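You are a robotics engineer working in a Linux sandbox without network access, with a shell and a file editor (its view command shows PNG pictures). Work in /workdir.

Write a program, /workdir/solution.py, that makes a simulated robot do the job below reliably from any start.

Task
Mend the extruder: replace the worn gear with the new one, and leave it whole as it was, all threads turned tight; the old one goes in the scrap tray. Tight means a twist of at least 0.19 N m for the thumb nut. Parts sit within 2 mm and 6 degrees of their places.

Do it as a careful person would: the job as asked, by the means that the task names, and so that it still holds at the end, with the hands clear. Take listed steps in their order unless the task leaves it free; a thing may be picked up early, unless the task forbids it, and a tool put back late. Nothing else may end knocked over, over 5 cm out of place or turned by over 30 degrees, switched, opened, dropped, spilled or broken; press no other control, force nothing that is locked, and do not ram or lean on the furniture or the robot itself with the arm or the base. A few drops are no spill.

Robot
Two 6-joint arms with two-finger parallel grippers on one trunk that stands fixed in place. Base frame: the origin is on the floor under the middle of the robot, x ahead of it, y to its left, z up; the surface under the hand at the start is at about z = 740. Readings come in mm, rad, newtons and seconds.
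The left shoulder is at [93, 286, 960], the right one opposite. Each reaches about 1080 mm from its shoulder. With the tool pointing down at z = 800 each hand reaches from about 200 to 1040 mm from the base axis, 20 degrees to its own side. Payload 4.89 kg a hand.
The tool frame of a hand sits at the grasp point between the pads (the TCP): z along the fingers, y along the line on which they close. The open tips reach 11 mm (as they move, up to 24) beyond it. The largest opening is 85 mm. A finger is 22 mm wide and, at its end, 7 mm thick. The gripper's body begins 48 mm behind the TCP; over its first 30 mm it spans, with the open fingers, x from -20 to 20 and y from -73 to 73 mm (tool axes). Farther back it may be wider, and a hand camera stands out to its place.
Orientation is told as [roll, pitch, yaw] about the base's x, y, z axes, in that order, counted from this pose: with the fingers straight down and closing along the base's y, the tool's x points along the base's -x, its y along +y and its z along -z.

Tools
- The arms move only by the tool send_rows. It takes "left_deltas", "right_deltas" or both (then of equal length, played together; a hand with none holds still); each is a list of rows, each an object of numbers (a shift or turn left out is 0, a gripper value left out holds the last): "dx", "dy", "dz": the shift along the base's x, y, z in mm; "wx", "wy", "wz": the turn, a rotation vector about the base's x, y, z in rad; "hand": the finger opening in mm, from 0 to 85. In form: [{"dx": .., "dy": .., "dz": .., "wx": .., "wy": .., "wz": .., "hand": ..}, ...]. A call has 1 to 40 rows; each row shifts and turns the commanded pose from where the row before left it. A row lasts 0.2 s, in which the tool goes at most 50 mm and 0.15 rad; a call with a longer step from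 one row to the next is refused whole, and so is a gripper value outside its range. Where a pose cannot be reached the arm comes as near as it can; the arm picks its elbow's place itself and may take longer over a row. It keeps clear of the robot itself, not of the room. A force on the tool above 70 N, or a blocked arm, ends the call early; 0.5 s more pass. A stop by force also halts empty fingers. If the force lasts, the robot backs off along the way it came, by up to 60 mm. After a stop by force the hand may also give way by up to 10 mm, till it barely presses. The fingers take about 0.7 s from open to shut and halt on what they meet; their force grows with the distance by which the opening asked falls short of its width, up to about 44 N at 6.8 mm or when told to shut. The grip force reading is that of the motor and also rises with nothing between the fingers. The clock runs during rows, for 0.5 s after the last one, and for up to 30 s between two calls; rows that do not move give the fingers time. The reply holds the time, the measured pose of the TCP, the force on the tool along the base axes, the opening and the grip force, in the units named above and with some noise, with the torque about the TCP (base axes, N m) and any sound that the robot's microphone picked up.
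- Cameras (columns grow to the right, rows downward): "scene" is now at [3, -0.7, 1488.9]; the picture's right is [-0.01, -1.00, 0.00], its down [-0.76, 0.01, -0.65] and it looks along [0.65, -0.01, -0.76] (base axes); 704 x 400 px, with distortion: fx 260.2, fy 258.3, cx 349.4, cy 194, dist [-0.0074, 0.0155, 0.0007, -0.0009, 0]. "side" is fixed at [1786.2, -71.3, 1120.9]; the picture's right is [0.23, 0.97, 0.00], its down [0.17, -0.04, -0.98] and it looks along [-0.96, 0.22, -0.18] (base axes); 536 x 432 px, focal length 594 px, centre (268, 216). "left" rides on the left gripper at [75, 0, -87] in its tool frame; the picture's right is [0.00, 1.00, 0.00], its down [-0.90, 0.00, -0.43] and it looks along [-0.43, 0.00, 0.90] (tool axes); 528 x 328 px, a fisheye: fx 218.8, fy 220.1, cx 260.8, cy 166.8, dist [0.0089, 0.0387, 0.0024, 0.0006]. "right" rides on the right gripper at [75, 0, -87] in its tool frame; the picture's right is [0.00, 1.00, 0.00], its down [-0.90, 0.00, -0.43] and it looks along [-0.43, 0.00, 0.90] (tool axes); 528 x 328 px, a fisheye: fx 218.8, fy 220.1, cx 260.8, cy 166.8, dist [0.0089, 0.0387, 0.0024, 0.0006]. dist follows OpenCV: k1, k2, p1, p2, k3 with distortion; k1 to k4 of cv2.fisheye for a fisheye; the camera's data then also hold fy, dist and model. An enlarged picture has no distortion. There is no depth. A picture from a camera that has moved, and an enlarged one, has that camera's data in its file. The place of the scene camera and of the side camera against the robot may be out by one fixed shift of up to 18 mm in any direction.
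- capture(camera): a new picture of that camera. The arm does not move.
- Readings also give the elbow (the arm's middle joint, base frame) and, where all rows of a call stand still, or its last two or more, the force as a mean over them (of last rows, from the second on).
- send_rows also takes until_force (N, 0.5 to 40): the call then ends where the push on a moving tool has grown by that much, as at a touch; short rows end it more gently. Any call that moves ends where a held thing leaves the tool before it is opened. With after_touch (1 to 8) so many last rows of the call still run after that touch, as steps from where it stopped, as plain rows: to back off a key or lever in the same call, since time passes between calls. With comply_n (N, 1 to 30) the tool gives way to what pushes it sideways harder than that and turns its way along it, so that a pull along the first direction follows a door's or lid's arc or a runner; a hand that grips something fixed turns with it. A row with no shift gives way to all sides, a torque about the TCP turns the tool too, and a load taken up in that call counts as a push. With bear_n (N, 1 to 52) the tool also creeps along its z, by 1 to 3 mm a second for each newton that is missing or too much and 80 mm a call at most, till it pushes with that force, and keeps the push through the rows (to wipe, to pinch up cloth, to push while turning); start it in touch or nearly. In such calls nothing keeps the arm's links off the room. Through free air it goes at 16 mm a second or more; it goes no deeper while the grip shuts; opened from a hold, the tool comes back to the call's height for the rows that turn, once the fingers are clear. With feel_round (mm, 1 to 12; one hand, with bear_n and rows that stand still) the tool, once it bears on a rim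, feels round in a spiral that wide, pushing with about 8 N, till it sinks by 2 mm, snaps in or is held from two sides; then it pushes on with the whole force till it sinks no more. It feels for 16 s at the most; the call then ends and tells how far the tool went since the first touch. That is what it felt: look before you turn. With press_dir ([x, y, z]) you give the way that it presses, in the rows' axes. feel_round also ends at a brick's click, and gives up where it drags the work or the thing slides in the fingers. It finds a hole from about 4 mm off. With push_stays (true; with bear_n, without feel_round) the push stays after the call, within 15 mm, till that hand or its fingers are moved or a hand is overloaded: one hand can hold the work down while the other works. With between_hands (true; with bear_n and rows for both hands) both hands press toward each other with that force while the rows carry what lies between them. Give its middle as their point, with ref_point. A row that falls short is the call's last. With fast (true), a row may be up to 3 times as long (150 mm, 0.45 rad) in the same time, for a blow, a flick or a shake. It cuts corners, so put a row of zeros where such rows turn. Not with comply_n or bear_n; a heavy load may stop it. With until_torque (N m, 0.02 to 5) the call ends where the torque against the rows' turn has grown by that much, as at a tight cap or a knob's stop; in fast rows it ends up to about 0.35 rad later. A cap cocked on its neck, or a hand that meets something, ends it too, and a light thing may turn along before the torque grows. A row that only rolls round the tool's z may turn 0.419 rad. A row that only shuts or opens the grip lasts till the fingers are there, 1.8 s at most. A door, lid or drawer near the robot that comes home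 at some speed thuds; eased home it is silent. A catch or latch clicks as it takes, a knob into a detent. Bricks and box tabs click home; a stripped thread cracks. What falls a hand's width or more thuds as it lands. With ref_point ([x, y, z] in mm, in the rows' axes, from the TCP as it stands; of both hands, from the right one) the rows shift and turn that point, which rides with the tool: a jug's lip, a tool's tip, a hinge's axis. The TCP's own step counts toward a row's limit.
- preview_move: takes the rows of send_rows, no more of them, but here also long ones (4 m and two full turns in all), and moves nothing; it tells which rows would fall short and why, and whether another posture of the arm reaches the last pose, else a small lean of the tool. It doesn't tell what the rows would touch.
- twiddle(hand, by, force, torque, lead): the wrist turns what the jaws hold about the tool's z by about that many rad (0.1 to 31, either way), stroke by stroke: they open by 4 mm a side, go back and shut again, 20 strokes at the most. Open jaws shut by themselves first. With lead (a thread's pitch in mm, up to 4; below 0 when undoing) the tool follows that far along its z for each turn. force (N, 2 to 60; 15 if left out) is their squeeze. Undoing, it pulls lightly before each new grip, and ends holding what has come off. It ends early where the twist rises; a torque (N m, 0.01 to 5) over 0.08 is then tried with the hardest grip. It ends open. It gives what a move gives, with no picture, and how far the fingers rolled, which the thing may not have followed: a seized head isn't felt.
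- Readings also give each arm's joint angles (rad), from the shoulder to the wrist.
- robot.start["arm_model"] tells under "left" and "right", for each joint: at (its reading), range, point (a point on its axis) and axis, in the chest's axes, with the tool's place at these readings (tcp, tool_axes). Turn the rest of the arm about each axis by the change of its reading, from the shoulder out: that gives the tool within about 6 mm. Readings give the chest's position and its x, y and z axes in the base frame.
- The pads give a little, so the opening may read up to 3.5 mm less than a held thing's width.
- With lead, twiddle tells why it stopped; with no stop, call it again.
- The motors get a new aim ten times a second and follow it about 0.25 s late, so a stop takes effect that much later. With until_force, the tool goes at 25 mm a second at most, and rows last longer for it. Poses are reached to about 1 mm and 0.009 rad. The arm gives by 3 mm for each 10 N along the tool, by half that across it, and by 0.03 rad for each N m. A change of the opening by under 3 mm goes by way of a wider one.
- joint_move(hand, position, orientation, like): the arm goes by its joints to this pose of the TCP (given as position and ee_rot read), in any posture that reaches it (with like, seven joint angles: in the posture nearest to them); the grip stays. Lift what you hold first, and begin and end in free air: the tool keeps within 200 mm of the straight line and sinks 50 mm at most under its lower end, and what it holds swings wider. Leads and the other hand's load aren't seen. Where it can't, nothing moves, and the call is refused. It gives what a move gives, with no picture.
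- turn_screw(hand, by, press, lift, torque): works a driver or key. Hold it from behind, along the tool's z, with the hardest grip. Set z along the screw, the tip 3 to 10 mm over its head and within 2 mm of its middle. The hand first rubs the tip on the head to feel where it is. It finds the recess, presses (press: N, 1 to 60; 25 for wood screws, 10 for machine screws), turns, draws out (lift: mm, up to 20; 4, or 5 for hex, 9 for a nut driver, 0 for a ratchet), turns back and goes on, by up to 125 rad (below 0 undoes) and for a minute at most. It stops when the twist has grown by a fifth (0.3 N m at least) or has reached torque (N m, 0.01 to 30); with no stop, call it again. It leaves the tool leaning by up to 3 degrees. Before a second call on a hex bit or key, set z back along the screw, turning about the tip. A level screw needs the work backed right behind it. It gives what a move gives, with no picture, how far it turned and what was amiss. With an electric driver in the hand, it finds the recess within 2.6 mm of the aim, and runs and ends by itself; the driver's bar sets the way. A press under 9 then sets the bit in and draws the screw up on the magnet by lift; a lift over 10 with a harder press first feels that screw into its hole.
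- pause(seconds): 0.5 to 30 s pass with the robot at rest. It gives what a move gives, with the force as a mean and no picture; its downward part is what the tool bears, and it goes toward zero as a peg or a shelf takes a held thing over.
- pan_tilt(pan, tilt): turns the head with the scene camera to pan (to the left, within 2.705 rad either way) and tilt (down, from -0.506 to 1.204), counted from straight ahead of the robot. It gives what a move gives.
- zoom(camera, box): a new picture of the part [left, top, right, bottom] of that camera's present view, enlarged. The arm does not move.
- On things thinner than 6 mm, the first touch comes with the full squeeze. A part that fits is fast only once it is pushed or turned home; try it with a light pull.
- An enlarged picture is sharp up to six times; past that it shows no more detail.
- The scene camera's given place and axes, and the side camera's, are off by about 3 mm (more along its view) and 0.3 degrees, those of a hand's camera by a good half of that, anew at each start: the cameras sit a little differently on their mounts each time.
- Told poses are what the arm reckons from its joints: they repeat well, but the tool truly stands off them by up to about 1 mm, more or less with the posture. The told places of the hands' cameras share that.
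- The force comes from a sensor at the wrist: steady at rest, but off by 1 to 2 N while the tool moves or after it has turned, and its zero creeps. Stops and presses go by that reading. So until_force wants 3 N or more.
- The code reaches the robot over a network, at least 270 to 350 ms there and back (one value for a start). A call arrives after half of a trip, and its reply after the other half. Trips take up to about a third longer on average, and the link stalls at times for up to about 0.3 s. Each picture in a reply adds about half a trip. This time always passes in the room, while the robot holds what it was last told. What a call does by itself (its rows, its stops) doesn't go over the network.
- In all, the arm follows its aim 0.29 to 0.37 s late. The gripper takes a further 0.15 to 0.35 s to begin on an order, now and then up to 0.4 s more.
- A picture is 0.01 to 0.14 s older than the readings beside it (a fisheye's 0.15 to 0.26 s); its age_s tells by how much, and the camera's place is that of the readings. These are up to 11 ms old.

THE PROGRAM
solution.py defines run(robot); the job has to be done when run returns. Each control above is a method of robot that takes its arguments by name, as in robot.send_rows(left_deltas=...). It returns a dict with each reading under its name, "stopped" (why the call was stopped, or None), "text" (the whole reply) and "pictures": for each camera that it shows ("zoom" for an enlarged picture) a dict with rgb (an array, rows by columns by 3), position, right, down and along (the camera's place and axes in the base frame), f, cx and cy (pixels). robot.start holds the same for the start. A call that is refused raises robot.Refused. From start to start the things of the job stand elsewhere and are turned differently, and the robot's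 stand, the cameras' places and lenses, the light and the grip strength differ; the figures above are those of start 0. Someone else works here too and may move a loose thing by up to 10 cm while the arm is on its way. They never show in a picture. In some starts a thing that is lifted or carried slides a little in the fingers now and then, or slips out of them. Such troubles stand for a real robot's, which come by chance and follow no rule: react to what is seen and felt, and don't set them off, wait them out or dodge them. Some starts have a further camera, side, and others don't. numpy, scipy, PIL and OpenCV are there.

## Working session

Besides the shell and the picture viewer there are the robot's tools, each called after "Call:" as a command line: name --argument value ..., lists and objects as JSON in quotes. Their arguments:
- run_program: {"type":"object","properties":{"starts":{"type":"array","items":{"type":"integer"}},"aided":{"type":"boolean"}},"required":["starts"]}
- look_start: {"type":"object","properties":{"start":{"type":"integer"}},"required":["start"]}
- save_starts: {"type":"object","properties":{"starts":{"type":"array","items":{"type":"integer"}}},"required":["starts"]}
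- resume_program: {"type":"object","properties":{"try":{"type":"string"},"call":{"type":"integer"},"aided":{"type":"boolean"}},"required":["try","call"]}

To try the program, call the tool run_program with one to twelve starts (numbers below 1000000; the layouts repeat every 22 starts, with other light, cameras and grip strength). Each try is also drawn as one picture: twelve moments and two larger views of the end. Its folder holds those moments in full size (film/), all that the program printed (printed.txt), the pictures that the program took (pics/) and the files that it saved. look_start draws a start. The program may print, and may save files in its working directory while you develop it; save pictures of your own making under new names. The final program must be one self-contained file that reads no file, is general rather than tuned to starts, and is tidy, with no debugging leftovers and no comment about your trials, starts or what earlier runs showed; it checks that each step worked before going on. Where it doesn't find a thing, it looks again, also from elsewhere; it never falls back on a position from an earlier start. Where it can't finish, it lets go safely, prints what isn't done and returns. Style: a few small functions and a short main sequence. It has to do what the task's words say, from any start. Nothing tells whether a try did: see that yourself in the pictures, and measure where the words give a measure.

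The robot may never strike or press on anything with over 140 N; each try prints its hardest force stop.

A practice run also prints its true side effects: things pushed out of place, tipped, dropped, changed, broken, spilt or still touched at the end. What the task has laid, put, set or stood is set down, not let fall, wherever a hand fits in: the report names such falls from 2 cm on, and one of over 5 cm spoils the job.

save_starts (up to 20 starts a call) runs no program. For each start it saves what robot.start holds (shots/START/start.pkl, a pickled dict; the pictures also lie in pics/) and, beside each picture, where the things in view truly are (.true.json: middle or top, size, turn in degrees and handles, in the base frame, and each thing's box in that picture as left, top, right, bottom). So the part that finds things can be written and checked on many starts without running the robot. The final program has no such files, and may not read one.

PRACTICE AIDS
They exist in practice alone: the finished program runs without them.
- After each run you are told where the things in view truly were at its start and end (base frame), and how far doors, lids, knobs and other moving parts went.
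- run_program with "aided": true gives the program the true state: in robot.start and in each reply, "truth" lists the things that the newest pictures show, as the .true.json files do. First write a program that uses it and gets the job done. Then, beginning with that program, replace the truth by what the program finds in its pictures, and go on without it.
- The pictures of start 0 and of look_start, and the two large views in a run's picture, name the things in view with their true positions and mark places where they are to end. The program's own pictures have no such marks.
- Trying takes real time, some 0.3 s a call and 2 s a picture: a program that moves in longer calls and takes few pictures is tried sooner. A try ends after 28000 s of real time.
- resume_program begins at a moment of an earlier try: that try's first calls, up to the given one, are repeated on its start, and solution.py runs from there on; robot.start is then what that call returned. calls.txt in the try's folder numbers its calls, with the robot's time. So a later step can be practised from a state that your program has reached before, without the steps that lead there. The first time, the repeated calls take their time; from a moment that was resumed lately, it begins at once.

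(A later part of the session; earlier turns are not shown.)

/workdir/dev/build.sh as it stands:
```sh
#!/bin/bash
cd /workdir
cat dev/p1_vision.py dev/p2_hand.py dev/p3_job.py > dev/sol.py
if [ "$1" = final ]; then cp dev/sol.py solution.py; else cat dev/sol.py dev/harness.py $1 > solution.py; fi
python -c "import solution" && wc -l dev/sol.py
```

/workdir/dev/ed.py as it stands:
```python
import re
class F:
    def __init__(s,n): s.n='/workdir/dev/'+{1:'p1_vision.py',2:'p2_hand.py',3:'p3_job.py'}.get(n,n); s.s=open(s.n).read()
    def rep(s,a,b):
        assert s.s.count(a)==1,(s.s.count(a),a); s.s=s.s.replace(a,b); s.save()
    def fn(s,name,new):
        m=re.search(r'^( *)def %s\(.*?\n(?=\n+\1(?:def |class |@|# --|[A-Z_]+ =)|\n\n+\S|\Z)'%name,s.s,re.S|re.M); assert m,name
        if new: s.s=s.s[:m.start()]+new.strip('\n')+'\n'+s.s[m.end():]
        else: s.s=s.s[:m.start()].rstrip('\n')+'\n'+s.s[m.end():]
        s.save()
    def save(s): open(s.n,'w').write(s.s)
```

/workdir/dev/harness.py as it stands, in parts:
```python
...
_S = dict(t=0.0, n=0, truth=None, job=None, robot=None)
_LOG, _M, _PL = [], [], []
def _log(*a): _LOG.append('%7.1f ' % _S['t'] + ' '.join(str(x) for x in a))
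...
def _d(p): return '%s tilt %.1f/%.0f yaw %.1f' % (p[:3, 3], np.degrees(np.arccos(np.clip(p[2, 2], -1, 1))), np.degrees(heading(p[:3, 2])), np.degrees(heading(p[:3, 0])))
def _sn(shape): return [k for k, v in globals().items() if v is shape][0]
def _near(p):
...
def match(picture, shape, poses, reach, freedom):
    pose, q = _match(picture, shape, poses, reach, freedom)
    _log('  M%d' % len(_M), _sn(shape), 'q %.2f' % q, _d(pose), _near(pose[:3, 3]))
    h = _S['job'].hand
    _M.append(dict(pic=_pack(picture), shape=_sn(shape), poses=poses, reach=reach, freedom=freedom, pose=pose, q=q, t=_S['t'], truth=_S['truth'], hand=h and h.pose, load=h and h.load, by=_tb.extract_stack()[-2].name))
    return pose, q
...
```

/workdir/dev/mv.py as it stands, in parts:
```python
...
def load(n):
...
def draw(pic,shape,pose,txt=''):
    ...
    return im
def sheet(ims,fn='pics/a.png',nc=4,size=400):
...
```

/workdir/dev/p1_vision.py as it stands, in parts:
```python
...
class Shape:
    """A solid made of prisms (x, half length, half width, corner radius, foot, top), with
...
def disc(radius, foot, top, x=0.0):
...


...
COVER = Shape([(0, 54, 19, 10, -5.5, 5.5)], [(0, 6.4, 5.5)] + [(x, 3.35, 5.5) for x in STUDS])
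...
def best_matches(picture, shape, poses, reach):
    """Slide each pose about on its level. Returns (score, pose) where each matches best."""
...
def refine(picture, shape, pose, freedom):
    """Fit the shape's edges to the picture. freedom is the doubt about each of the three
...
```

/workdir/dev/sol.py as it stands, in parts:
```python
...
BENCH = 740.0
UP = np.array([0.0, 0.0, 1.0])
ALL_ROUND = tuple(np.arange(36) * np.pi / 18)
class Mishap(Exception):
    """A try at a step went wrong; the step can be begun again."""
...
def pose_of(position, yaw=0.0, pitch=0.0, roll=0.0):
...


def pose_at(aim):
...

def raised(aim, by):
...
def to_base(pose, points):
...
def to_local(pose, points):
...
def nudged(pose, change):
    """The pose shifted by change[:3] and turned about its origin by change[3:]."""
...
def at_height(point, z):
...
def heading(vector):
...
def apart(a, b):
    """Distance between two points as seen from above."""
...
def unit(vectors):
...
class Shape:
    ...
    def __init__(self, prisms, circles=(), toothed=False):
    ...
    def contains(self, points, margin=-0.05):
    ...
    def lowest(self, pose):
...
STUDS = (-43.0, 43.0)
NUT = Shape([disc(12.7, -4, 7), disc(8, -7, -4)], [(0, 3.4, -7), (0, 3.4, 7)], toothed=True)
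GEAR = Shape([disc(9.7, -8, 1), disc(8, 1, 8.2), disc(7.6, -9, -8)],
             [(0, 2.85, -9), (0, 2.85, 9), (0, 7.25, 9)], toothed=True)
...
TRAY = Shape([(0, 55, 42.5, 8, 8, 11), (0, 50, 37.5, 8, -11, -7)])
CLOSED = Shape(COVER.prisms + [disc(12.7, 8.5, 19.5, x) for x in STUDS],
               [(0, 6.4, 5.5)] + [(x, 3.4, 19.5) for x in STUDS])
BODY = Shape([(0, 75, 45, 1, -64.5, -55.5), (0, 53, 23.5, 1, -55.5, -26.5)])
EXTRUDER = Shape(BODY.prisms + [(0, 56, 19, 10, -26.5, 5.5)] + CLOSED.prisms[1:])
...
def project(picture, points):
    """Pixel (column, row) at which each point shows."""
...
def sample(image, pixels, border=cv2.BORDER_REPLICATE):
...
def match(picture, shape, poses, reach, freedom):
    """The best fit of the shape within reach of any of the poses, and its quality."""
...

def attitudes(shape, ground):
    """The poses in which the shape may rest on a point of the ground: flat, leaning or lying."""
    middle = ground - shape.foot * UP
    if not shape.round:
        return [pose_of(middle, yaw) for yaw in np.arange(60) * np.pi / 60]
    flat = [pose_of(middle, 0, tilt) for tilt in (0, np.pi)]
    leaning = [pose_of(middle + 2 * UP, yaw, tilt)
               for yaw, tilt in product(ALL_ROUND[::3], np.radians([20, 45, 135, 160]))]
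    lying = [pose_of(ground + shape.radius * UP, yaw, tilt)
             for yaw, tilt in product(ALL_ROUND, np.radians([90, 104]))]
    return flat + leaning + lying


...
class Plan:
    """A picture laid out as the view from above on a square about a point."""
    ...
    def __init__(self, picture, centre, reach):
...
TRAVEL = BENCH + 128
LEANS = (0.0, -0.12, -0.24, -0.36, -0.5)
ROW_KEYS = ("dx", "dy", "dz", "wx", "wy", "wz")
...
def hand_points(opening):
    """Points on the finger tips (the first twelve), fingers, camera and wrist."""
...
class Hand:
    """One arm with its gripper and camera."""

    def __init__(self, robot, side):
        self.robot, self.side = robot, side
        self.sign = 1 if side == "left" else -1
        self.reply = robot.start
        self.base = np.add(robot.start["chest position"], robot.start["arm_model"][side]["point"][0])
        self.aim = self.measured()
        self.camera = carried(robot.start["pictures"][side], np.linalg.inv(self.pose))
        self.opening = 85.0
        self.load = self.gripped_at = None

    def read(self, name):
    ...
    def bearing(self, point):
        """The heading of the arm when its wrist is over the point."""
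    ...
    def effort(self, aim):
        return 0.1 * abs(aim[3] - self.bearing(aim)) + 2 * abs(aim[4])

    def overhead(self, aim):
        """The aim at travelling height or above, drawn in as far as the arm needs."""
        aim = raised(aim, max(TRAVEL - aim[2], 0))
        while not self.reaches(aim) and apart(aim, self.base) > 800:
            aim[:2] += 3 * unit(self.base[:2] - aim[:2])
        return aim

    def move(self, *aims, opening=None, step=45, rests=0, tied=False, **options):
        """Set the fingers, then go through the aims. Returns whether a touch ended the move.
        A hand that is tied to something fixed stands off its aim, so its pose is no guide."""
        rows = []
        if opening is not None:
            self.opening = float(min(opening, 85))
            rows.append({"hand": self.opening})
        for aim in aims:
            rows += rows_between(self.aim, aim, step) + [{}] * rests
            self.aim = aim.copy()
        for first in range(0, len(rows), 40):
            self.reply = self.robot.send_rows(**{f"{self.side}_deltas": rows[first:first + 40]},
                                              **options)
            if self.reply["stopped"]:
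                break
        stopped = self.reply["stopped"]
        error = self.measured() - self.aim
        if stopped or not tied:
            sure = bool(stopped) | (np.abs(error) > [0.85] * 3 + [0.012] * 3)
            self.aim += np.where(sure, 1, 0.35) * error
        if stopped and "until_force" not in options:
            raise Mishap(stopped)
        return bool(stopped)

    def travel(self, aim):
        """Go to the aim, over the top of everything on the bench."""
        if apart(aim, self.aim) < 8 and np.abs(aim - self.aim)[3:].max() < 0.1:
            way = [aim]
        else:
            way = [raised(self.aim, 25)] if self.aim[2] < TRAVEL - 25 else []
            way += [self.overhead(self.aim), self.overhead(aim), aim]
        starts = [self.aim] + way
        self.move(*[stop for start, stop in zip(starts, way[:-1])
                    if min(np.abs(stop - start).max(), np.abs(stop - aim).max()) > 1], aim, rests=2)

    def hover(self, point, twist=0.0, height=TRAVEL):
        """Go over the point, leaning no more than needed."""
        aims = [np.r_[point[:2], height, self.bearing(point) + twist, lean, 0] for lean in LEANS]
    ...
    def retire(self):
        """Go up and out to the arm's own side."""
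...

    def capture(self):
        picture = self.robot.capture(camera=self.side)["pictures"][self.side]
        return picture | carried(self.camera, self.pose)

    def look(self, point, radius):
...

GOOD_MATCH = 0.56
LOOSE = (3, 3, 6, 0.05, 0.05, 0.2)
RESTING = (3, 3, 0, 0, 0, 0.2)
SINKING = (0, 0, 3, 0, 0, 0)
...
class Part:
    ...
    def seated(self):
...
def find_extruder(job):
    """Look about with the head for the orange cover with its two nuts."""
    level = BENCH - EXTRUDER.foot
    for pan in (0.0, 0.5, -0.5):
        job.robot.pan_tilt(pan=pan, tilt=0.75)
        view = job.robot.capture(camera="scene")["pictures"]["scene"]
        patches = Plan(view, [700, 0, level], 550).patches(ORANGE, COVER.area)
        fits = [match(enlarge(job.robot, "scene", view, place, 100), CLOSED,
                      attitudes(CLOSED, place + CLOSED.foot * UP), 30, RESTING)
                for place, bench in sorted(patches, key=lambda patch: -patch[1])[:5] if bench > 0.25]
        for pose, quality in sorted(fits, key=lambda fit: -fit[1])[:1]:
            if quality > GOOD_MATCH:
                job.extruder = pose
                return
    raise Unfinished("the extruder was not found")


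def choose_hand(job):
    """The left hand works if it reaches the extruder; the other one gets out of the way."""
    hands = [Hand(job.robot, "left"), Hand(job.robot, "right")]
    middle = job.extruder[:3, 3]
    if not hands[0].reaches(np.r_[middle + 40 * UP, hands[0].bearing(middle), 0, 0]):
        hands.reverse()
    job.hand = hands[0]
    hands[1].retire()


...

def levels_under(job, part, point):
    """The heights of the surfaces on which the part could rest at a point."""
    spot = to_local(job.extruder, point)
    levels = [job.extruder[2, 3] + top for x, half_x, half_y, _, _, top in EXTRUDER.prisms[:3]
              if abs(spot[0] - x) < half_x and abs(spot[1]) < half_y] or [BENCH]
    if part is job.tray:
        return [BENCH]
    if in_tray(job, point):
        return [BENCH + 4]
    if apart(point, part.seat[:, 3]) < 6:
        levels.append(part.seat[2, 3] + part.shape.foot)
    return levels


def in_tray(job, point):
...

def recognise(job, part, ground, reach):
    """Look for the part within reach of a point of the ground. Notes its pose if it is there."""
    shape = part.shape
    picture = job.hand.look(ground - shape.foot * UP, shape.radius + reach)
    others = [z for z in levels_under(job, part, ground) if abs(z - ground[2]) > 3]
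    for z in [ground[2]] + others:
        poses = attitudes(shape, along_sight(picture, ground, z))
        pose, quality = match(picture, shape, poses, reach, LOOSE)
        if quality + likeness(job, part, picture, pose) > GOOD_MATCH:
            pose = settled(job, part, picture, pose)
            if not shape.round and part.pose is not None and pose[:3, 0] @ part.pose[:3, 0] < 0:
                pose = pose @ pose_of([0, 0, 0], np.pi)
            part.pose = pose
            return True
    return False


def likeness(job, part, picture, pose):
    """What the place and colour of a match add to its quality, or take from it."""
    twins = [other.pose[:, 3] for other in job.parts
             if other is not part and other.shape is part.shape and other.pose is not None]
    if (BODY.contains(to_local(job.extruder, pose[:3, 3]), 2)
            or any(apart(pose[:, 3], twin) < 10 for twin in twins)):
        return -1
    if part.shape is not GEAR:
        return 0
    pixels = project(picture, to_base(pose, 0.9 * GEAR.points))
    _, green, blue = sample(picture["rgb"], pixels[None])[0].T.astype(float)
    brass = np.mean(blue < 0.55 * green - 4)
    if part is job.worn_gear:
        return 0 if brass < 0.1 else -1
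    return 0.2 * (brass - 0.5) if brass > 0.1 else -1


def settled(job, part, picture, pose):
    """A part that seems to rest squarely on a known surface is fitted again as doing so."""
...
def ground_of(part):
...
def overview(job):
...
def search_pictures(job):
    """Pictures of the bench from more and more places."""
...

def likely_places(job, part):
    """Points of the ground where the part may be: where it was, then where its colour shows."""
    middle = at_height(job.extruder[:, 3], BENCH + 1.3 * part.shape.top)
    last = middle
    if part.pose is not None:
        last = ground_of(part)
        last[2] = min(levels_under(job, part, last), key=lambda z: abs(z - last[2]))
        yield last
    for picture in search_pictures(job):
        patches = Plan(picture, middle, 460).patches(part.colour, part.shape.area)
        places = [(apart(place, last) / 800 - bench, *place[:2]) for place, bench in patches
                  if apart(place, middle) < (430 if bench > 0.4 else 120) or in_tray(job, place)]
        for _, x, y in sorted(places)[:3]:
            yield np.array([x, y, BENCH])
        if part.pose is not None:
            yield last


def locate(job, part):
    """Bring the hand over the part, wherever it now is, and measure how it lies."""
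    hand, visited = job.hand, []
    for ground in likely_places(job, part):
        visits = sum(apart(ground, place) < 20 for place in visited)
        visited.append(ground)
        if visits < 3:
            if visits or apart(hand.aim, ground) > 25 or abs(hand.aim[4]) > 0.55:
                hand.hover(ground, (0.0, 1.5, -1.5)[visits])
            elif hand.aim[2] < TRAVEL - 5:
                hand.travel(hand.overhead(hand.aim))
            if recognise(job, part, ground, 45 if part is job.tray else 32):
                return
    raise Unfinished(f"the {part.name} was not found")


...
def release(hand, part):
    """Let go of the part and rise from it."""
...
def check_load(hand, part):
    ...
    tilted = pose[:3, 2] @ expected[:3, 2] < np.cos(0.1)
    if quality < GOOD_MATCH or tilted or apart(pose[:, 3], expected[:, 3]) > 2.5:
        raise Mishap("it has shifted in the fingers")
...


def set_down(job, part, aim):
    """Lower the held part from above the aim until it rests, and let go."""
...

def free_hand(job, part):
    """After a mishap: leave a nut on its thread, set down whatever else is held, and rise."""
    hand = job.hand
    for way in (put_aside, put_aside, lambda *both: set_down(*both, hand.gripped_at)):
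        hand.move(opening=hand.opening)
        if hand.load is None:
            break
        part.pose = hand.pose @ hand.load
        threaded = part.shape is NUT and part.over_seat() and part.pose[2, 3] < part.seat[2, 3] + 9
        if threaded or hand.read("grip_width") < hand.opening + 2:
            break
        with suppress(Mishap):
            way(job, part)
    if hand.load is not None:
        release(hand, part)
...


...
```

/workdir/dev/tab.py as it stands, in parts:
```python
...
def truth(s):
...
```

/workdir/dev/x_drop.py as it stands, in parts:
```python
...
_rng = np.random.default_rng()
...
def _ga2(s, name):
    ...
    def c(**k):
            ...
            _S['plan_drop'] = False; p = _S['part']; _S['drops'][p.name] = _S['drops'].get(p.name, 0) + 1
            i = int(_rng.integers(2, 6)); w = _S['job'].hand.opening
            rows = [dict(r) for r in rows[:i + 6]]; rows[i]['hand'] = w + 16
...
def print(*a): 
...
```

View /workdir/pics/a.png

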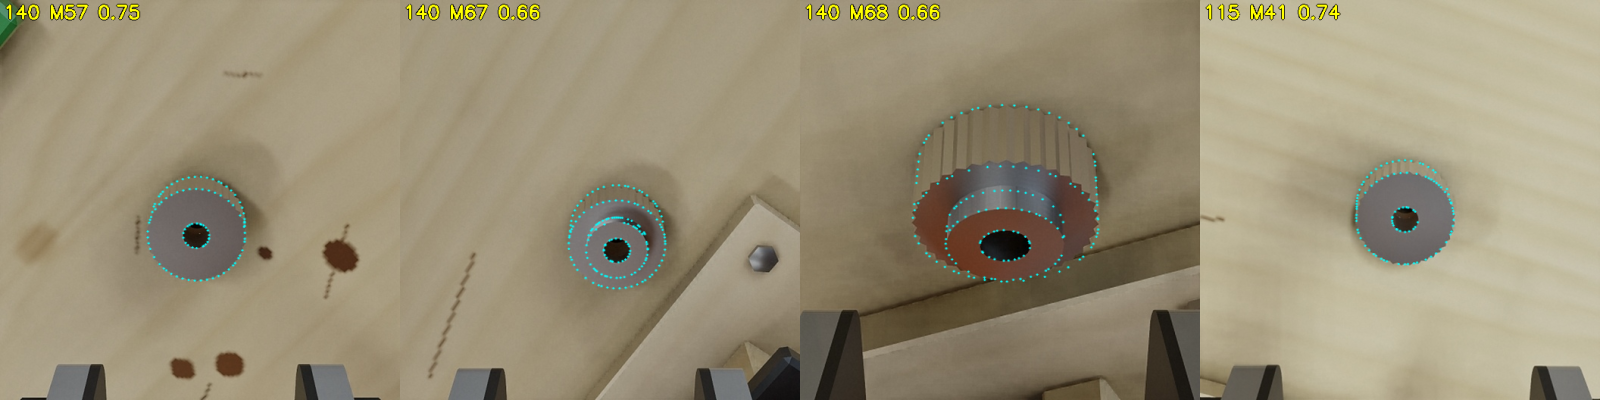

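```bash
cd /workdir; dev/py <<'E'
A=load('018_start140')[0]; B=load('017_start115')[0]
L=[A[68],A[67],B[41],B[42],A[69],A[10],A[13]]
Ps=[pic(m) for m in L]
res=[]
for k,rc,rb,R in product((-3,-2,-1.5,-1),(7,7.5,8),(3.1,3.4),(12.7,)):
    sh=Shape([disc(R,k,7),disc(rc,-7,k)],[(0,rb,-7),(0,rb,7)])
    o=[];z=[]
    for m,p in zip(L,Ps):
        pose,shown=refine(p,sh,m['pose'],LOOSE); s=best_matches(p,sh,[pose],0)[0][0]; o.append((s+shown)/2); z.append(pose[2,3])
    res.append((np.mean(o),k,rc,rb,np.array(o),np.round(z,1)))
for r in sorted(res,key=lambda r:-r[0])[:4]: print(*r)
E
```

```text
0.829167863387679 -3 8 3.4 [0.81 0.69 0.85 1.02 0.92 0.77 0.75] [747.8 749.2 747.8 748.  747.8 748.1 747.3]
0.8169199484758819 -3 7.5 3.4 [0.75 0.66 0.85 1.02 0.92 0.77 0.75] [748.6 752.3 747.8 748.  747.8 748.1 747.3]
0.8102269067651632 -3 8 3.1 [0.78 0.67 0.83 1.02 0.89 0.75 0.74] [748.  750.  748.2 748.7 748.4 748.9 748.2]
0.8038913800638866 -2 8 3.4 [0.66 0.63 0.85 1.01 0.93 0.78 0.76] [747.1 748.5 748.7 749.1 748.9 748.9 748.4]
```

```bash
cd /workdir; dev/py <<'E'
A=load('018_start140')[0]; B=load('017_start115')[0]
L=[A[68],A[67],B[41],B[42],A[69],A[10],A[13]]
Ps=[pic(m) for m in L]
res=[]
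for k,rc,rb,R in product((-4,-3.5,-3,-2.5),(7.8,8.1),(3.3,3.5),(12.7,12.9)):
    sh=Shape([disc(R,k,7),disc(rc,-7,k)],[(0,rb,-7),(0,rb,7)])
    o=[];z=[];ims=[]
    for m,p in zip(L,Ps):
        pose,shown=refine(p,sh,m['pose'],LOOSE); s=best_matches(p,sh,[pose],0)[0][0]; o.append((s+shown)/2); z.append(pose[2,3]); ims.append((p,sh,pose))
    res.append((round(np.mean(o),3),k,rc,rb,R,np.array(o),np.round(z,1),ims))
res.sort(key=lambda r:-r[0])
for r in res[:4]: print(*r[:-1])
sheet([draw(*x) for x in res[0][-1][:4]])
E
```

```text
0.829 -3 7.8 3.5 12.7 [0.79 0.7  0.85 1.   0.93 0.78 0.77] [748.2 750.3 747.7 747.9 747.7 747.9 747. ]
0.825 -3 7.8 3.3 12.7 [0.81 0.68 0.84 1.03 0.91 0.77 0.74] [748.2 751.1 748.2 748.3 748.4 748.4 747.6]
0.825 -3 8.1 3.5 12.7 [0.78 0.67 0.85 1.   0.93 0.78 0.77] [747.6 748.4 747.7 747.9 747.7 747.9 747. ]
0.824 -3.5 7.8 3.5 12.7 [0.79 0.69 0.86 1.01 0.91 0.75 0.75] [748.5 750.4 747.2 747.5 747.1 747.1 746.5]
```

View /workdir/pics/a.png

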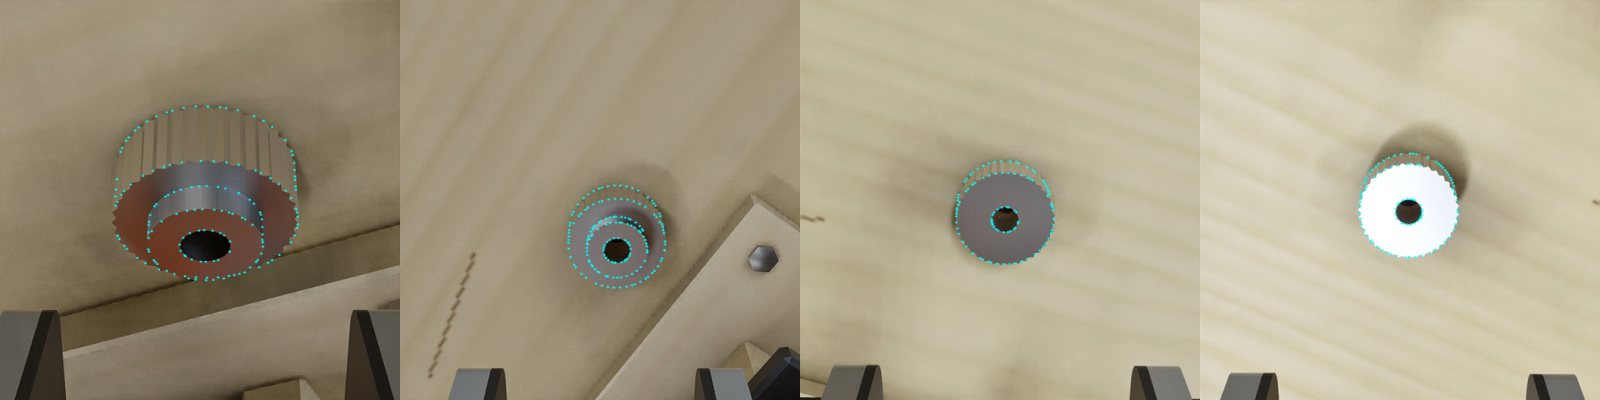

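```bash
cd /workdir; grep -h -o "STOP.*" runs/018*/log.txt | sed -E 's/row [0-9]+//; s/[0-9.]+ N//' | cut -c1-130 | sort | uniq -c | sort -rn | head -5; cd dev; python - <<'E'
from ed import F
f=F(1)
f.rep('''NUT = Shape([disc(12.7, -4, 7), disc(8, -7, -4)], [(0, 3.4, -7), (0, 3.4, 7)], toothed=True)''','''NUT = Shape([disc(12.7, -3, 7), disc(8, -7, -3)], [(0, 3.5, -7), (0, 3.5, 7)])''')
f.rep("disc(12.7, 8.5, 19.5, x)","disc(12.7, 9.5, 19.5, x)")
f.rep("(x, 3.4, 19.5)","(x, 3.5, 19.5)")
f.fn('attitudes','''
def attitudes(shape, ground, tilt=0):
    """The poses in which the shape rests on a point of the ground, tilted by so many degrees."""
    poses = [pose_of(ground, yaw, np.radians(tilt)) for yaw in ALL_ROUND]
    if not shape.round:
        poses += [nudged(pose, [0, 0, 0, 0, 0, turn]) for pose in poses for turn in (-0.06, 0.06)]
    elif tilt % 180 == 0:
        poses = poses[:1]
    rise = ground[2] - shape.lowest(poses[0])
    return [nudged(pose, [0, 0, rise, 0, 0, 0]) for pose in poses]
''')
f=F(2)
f.rep('''LEANS = (''','''FREE_DEPTH = 195.0
LEANS = (''')
f.rep('''    def __init__(self, robot, side):
        self.robot, self.side = robot, side
''','''    def __init__(self, robot, side, station):
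        self.robot, self.side, self.station = robot, side, station
''')
f.rep('''    """One arm with its gripper and camera."""''','''    """One arm with its gripper and camera. station is the pose of the place on the bench where
    it works, with y toward the bench's back."""''')
f.fn('reaches','''
    def wrist_joints(self, aim):
        """The three joints of the wrist, from the hand to the end of the forearm."""
        pose = pose_at(aim)
        first = to_base(pose, 242 * UP)
        across = pose_of(first, self.bearing(first))[:3, 1]
        second = first - 100 * unit(np.cross(across, pose[:3, 2]))
        return np.array([first, second, second + self.sign * 134 * across])

    def reaches(self, aim):
        """Whether the arm is long enough, its wrist in range and its forearm well off the bench."""
        first, second, third = self.wrist_joints(aim)
        twist = heading((first - second) @ pose_at(aim)[:3, :3])
        return (np.linalg.norm(third - self.base) < 815.5 and abs(twist) < 2.95
                and third[2] > BENCH + 140)

    def trespass(self, aim):
        """How far the hand or wrist gets into the room of the boards that lean at the back."""
        slope = self.station[:3, 1] - 0.45 * UP
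        fingers = to_base(pose_at(aim), hand_points(40)) @ slope
        wrist = self.wrist_joints(aim) @ slope + 70
        return max(np.r_[fingers, wrist].max() - self.station[:3, 3] @ slope - FREE_DEPTH, 0)
''')
f.rep('''+ 2 * abs(aim[4])
''','''+ 2 * abs(aim[4]) + self.trespass(aim) / 8
''')
f.fn('overhead','''
    def overhead(self, aim):
        """The aim at travelling height or above, drawn in as far as the arm needs."""
        aim = raised(aim, max(TRAVEL - aim[2], 0))
        while not self.reaches(aim) and apart(aim, self.base) > 800:
            aim[:2] += 3 * unit(self.base[:2] - aim[:2])
        aim[:2] -= self.trespass(aim) * self.station[:2, 1]
        return aim
''')
f.rep('''        if stopped and "until_force" not in options:
            raise Mishap(stopped)
''','''        if stopped and not ("until_force" in options and "force on the tool" in stopped):
            raise Mishap(stopped)
        if not stopped and np.abs(error[:3]).max() > 8:
            raise Mishap("the arm fell short of its aim")
''')
f.fn('travel','''
    def travel(self, aim):
        """Go to the aim, over the top of everything on the bench and never leaning far on the way."""
        way = [self.aim]
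        if apart(aim, self.aim) > 8 or np.abs(aim - self.aim)[3:].max() > 0.1:
            ends = [self.aim, np.r_[self.aim[:4], min(self.aim[4], 0.1), 0],
                    np.r_[aim[:4], min(aim[4], 0.1), 0], aim]
            lifted = raised(self.aim, np.clip(TRAVEL - self.aim[2], 0, 25))
            for stop in [lifted, *map(self.overhead, ends)]:
                if all((np.abs(stop - other) > [2] * 3 + [0.05] * 3).any() for other in (way[-1], aim)):
                    way.append(stop)
        self.move(*way[1:], aim, rests=2)
''')
f.rep('''    def capture(self):''','''    def holds(self):
        """Whether the load is still between the fingers."""
        if self.load is not None:
            self.move(opening=self.opening)
            if self.read("grip_width") < self.opening + 2:
                self.load = None
        return self.load is not None

    def capture(self):''')
f=F(3)
f.rep("GOOD_MATCH = 0.56","""GOOD_MATCH = 0.5
# Tilts at which a small part may lie, each with the doubt that a match at that tilt deserves.
TILTS = {0: 0, 180: 0, 90: 0, 104: 0, 20: 0.1, 160: 0.1, 45: 0.1, 135: 0.1}""")
f.fn('choose_hand','''
def find_station(job):
    """The extruder's place on the bench, turned so that y points to where most of the bench is."""
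    station = pose_of(at_height(job.extruder[:, 3], BENCH), heading(job.extruder[:, 0]))
    plan = Plan(overview(job), station[:3, 3], 400)
    edges = np.percentile(to_local(station, plan.grid[plan.bench > 0])[:, 1], [1, 99])
    return station if edges.sum() > 0 else station @ pose_of([0, 0, 0], np.pi)


def choose_hand(job):
    """The left hand works if it reaches the extruder; the other one gets out of the way."""
    station, middle = find_station(job), job.extruder[:3, 3]
    hands = [Hand(job.robot, side, station) for side in ("left", "right")]
    if not hands[0].reaches(np.r_[middle + 40 * UP, hands[0].bearing(middle), 0, 0]):
        hands.reverse()
    job.hand = hands[0]
    hands[1].retire()
''')
f.rep('''    job.extruder = pose
    places''','''    job.extruder, job.hand.station[:2, 3] = pose, pose[:2, 3]
    places''')
f.fn('levels_under','''
def levels_under(job, part, point):
    """The heights of the surfaces on which the part could rest at a point."""
    if part is job.tray:
        return [BENCH]
    if in_tray(job, point):
        return [BENCH + 4]
    spot = to_local(job.extruder, point)
    levels = [job.extruder[2, 3] + top for _, half_x, half_y, _, _, top in EXTRUDER.prisms[:3]
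              if abs(spot[0]) < half_x and abs(spot[1]) < half_y]
    if apart(point, part.seat[:, 3]) < 6:
        levels.append(part.seat[2, 3] + part.shape.foot)
    return levels or [BENCH]
''')
f.fn('recognise','''
def recognise(job, part, ground, reach):
    """Look for the part within reach of a point of the ground. Notes its pose if it is there."""
    shape, fits = part.shape, []
    picture = job.hand.look(ground - shape.foot * UP, shape.radius + reach)
    for tilt, doubt in (TILTS if shape.round else {0: 0, 12: 0.05, 28: 0.1}).items():
        pose, quality = match(picture, shape, attitudes(shape, ground, tilt), reach, LOOSE)
        fits.append((quality - doubt + likeness(job, part, picture, pose), pose))
    quality, pose = max(fits, key=lambda fit: fit[0])
    if quality < GOOD_MATCH:
        return False
    pose = settled(job, part, picture, pose)
    if not shape.round and part.pose is not None and pose[:3, 0] @ part.pose[:3, 0] < 0:
        pose = pose @ pose_of([0, 0, 0], np.pi)
    part.pose = pose
    return True
''')
f.fn('likeness','''
def likeness(job, part, picture, pose):
    """What the place and colour of a match add to its quality, or take from it."""
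    twins = [other.pose[:, 3] for other in job.parts
             if other is not part and other.shape is part.shape and other.pose is not None]
    if (BODY.contains(to_local(job.extruder, pose[:3, 3]), 2)
            or any(apart(pose[:, 3], twin) < 10 for twin in twins)):
        return -1
    if part.shape is not GEAR:
        return -0.06 if part.shape is NUT else 0
    pixels = project(picture, to_base(pose, 0.9 * GEAR.points))
    red, green, blue = sample(picture["rgb"], pixels[None])[0].T.astype(float)
    brass = blue < 0.55 * green - 4
    dull = ~brass & (green < 110) & (red < 1.6 * green + 5) & (blue < green)
    own, other = (brass, dull) if part is job.new_gear else (dull, brass)
    return 0.2 * own.mean() - 0.16 if own.mean() > other.mean() else -1
''')
f.fn('likely_places','''
def likely_places(job, part):
    """Points of the ground where the part may be: where it was, where its colour shows, and on
    top of the extruder."""
    station = job.hand.station
    middle = to_base(station, 1.3 * part.shape.top * UP)
    known = [] if part.pose is None else [ground_of(part)]
    last = (known + [middle])[0]
    yield from known
    if known and part.seat is not None:
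        known += [to_base(job.extruder, [x, 0, 5.5 if job.cover.seated() else BODY.top])
                  for x in (0, *STUDS)]
    for picture in search_pictures(job):
        patches = Plan(picture, middle, 460).patches(part.colour, part.shape.area)
        places = [(apart(place, last) / 800 - bench, *place[:2]) for place, bench in patches
                  if to_local(station, place)[1] < FREE_DEPTH + 80
                  and (apart(place, middle) < (430 if bench > 0.4 else 120) or in_tray(job, place))]
        for _, x, y in sorted(places)[:3]:
            yield np.array([x, y, BENCH])
        yield from known
''')
f.fn('free_hand','''
def free_hand(job, part):
    """After a mishap: leave a nut on its thread, set down whatever else is held, and rise."""
    hand = job.hand
    for way in (put_aside, put_aside, lambda *both: set_down(*both, hand.gripped_at)):
        if hand.holds():
            offset = to_local(part.seat, (hand.pose @ hand.load)[:3, 3])
            if part.shape is not NUT or (np.abs(offset) > [4, 4, 9]).any():
                with suppress(Mishap):
                    way(job, part)
    if hand.holds():
        release(hand, part)
    hand.travel(hand.overhead(hand.aim))
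''')
f.rep("if quality < GOOD_MATCH or tilted","if quality < GOOD_MATCH or tilted")
f.rep('''    hand, visited = job.hand, []
''','''    hand, visited = job.hand, []
    if hand.load is None and hand.opening < 27:
        hand.move(opening=40)
''')
f=F('harness.py')
f.rep('''    _log('  M%d' % len(_M), _sn(shape), 'q %.2f' % q, _d(pose), _near(pose[:3, 3]))
''','''    if _S.get('pic') is picture:
        if q - (0.1 if 15 < np.degrees(np.arccos(abs(poses[0][2, 2]) - 1e-9)) < 50 else 0) < _M[-1]['q'] or freedom is SINKING: return pose, q
        _M.pop(); _LOG.pop()
    _S['pic'] = picture
    _log('  M%d' % len(_M), _sn(shape), 'q %.2f' % q, _d(pose), _near(pose[:3, 3]))
''')
f=F('x_drop.py')
f.rep("i = int(_rng.integers(2, 6))","i = int(_rng.integers(3, 7))")
E
./build.sh dev/x_drop.py; cd ..; python dev/mv.py 018_start152 17 24 25 26; dev/py <<'E'
from tab import truth
import sol
o=[]
for s in range(40):
    try: S=pickle.load(open(f'shots/{s}/start.pkl','rb'))
    except Exception: continue
    c=[t for t in truth(s) if t['name']=='extruder cover'][0]; st=pose_of(at_height(c['centre'],BENCH),np.radians(c['yaw']))
    plan=Plan(S['pictures']['scene'],st[:3,3],400); o.append(np.percentile(to_local(st,plan.grid[plan.bench>0])[:,1],[1,99]))
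o=np.array(o); print(o.min(0),o.max(0),np.sort(o.sum(1))[:5])
E
```

```text
     37 STOP stopped in  (left hand): the force on the tool changed by as much as was asked; the commanded pose now l 
     29 STOP stopped in  (left hand): the force on the tool changed by as much as was asked; the commanded pose now li 
     10 STOP stopped in  (left hand): it sank and bears again, or is held from two sides; the commanded pose is now th | the left tool wen
      3 STOP stopped in  (left hand): the held thing left the tool; the commanded pose is now the measured one 
      3 STOP stopped in  (left hand): the force on the tool changed by as much as was asked; the commanded pose now l | hardest press of b
1198 dev/sol.py
[-231.93  219.2 ] [-145.66  436.99] [53.74 56.57 63.64 65.05 70.71]
```

View /workdir/pics/a.png

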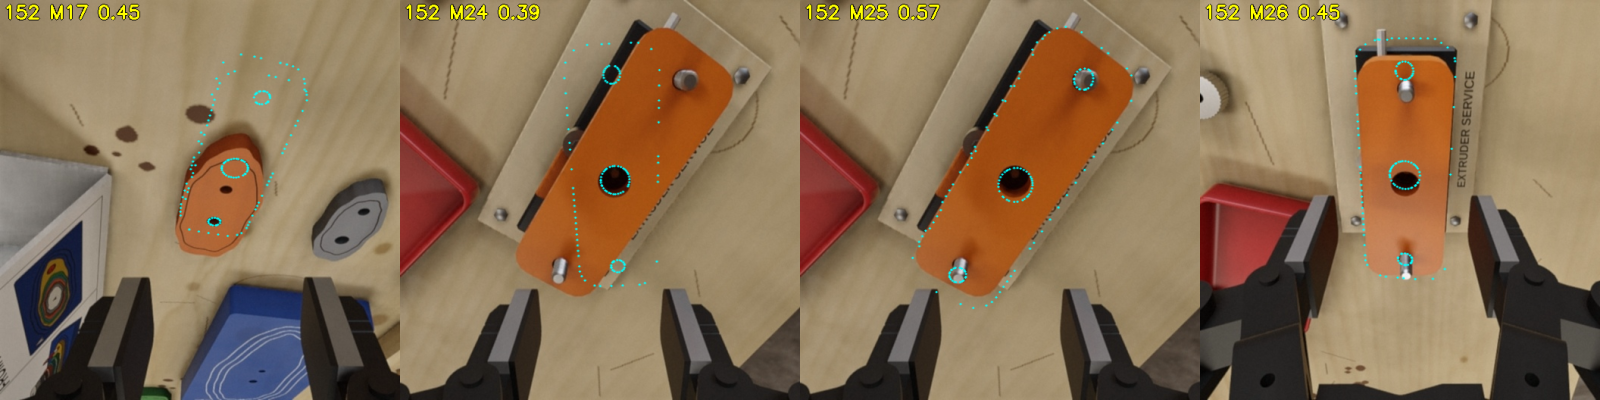

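```bash
cd /workdir/dev; python - <<'E'
from ed import F
f=F(3)
f.rep('''    if hand.load is None and hand.opening < 27:
        hand.move(opening=40)
''','')
f.rep('''        release(hand, part)
    hand.travel(hand.overhead(hand.aim))
''','''        release(hand, part)
    else:
        hand.move(opening=hand.read("grip_width") + 8)
    hand.travel(hand.overhead(hand.aim))
    hand.move(opening=50)
''')
f.rep('''        known += [to_base(job.extruder, [x, 0, 5.5 if job.cover.seated() else BODY.top])
                  for x in (0, *STUDS)]
''','''        top = COVER.top if part is job.cover or job.cover.seated() else BODY.top
        known += [to_base(part.seat, part.shape.foot * UP),
                  *to_base(job.extruder, [(x, 0, top) for x in (*STUDS, 0)])]
''')
f.rep('''        fits.append((quality - doubt + likeness(job, part, picture, pose), pose))
''','''        fits.append((quality - doubt + likeness(job, part, picture, pose), pose))
        if fits[-1][0] > SURE_MATCH:
            break
''')
f.rep("GOOD_MATCH = 0.5\n","GOOD_MATCH = 0.5\nSURE_MATCH = 0.72\n")
E
./build.sh dev/x_drop.py; cd ..;  python dev/lg.py 018_start135 "see_to new" "> grasp" " M" | cut -c1-100; grep -h -o "the arm was blocked.*" runs/018*/log.txt | head -1 | cut -c1-200
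```

```text
1203 dev/sol.py
 276.5 #114 n7 [655.2 -55.5 868.0] y-0.496 F 0 0 1 w 27.9 g 0.1 
 276.5 M24 GEAR q 0.73 [649.66 -59.87 754.88] tilt 2.5/66 yaw 5.8 
the arm was blocked (hand on something outside); the commanded pose is now the  | the left wrist leant on something, up to 77 N | hardest press of base, trunk or arm so far: 77 N | stops so far: 1
```

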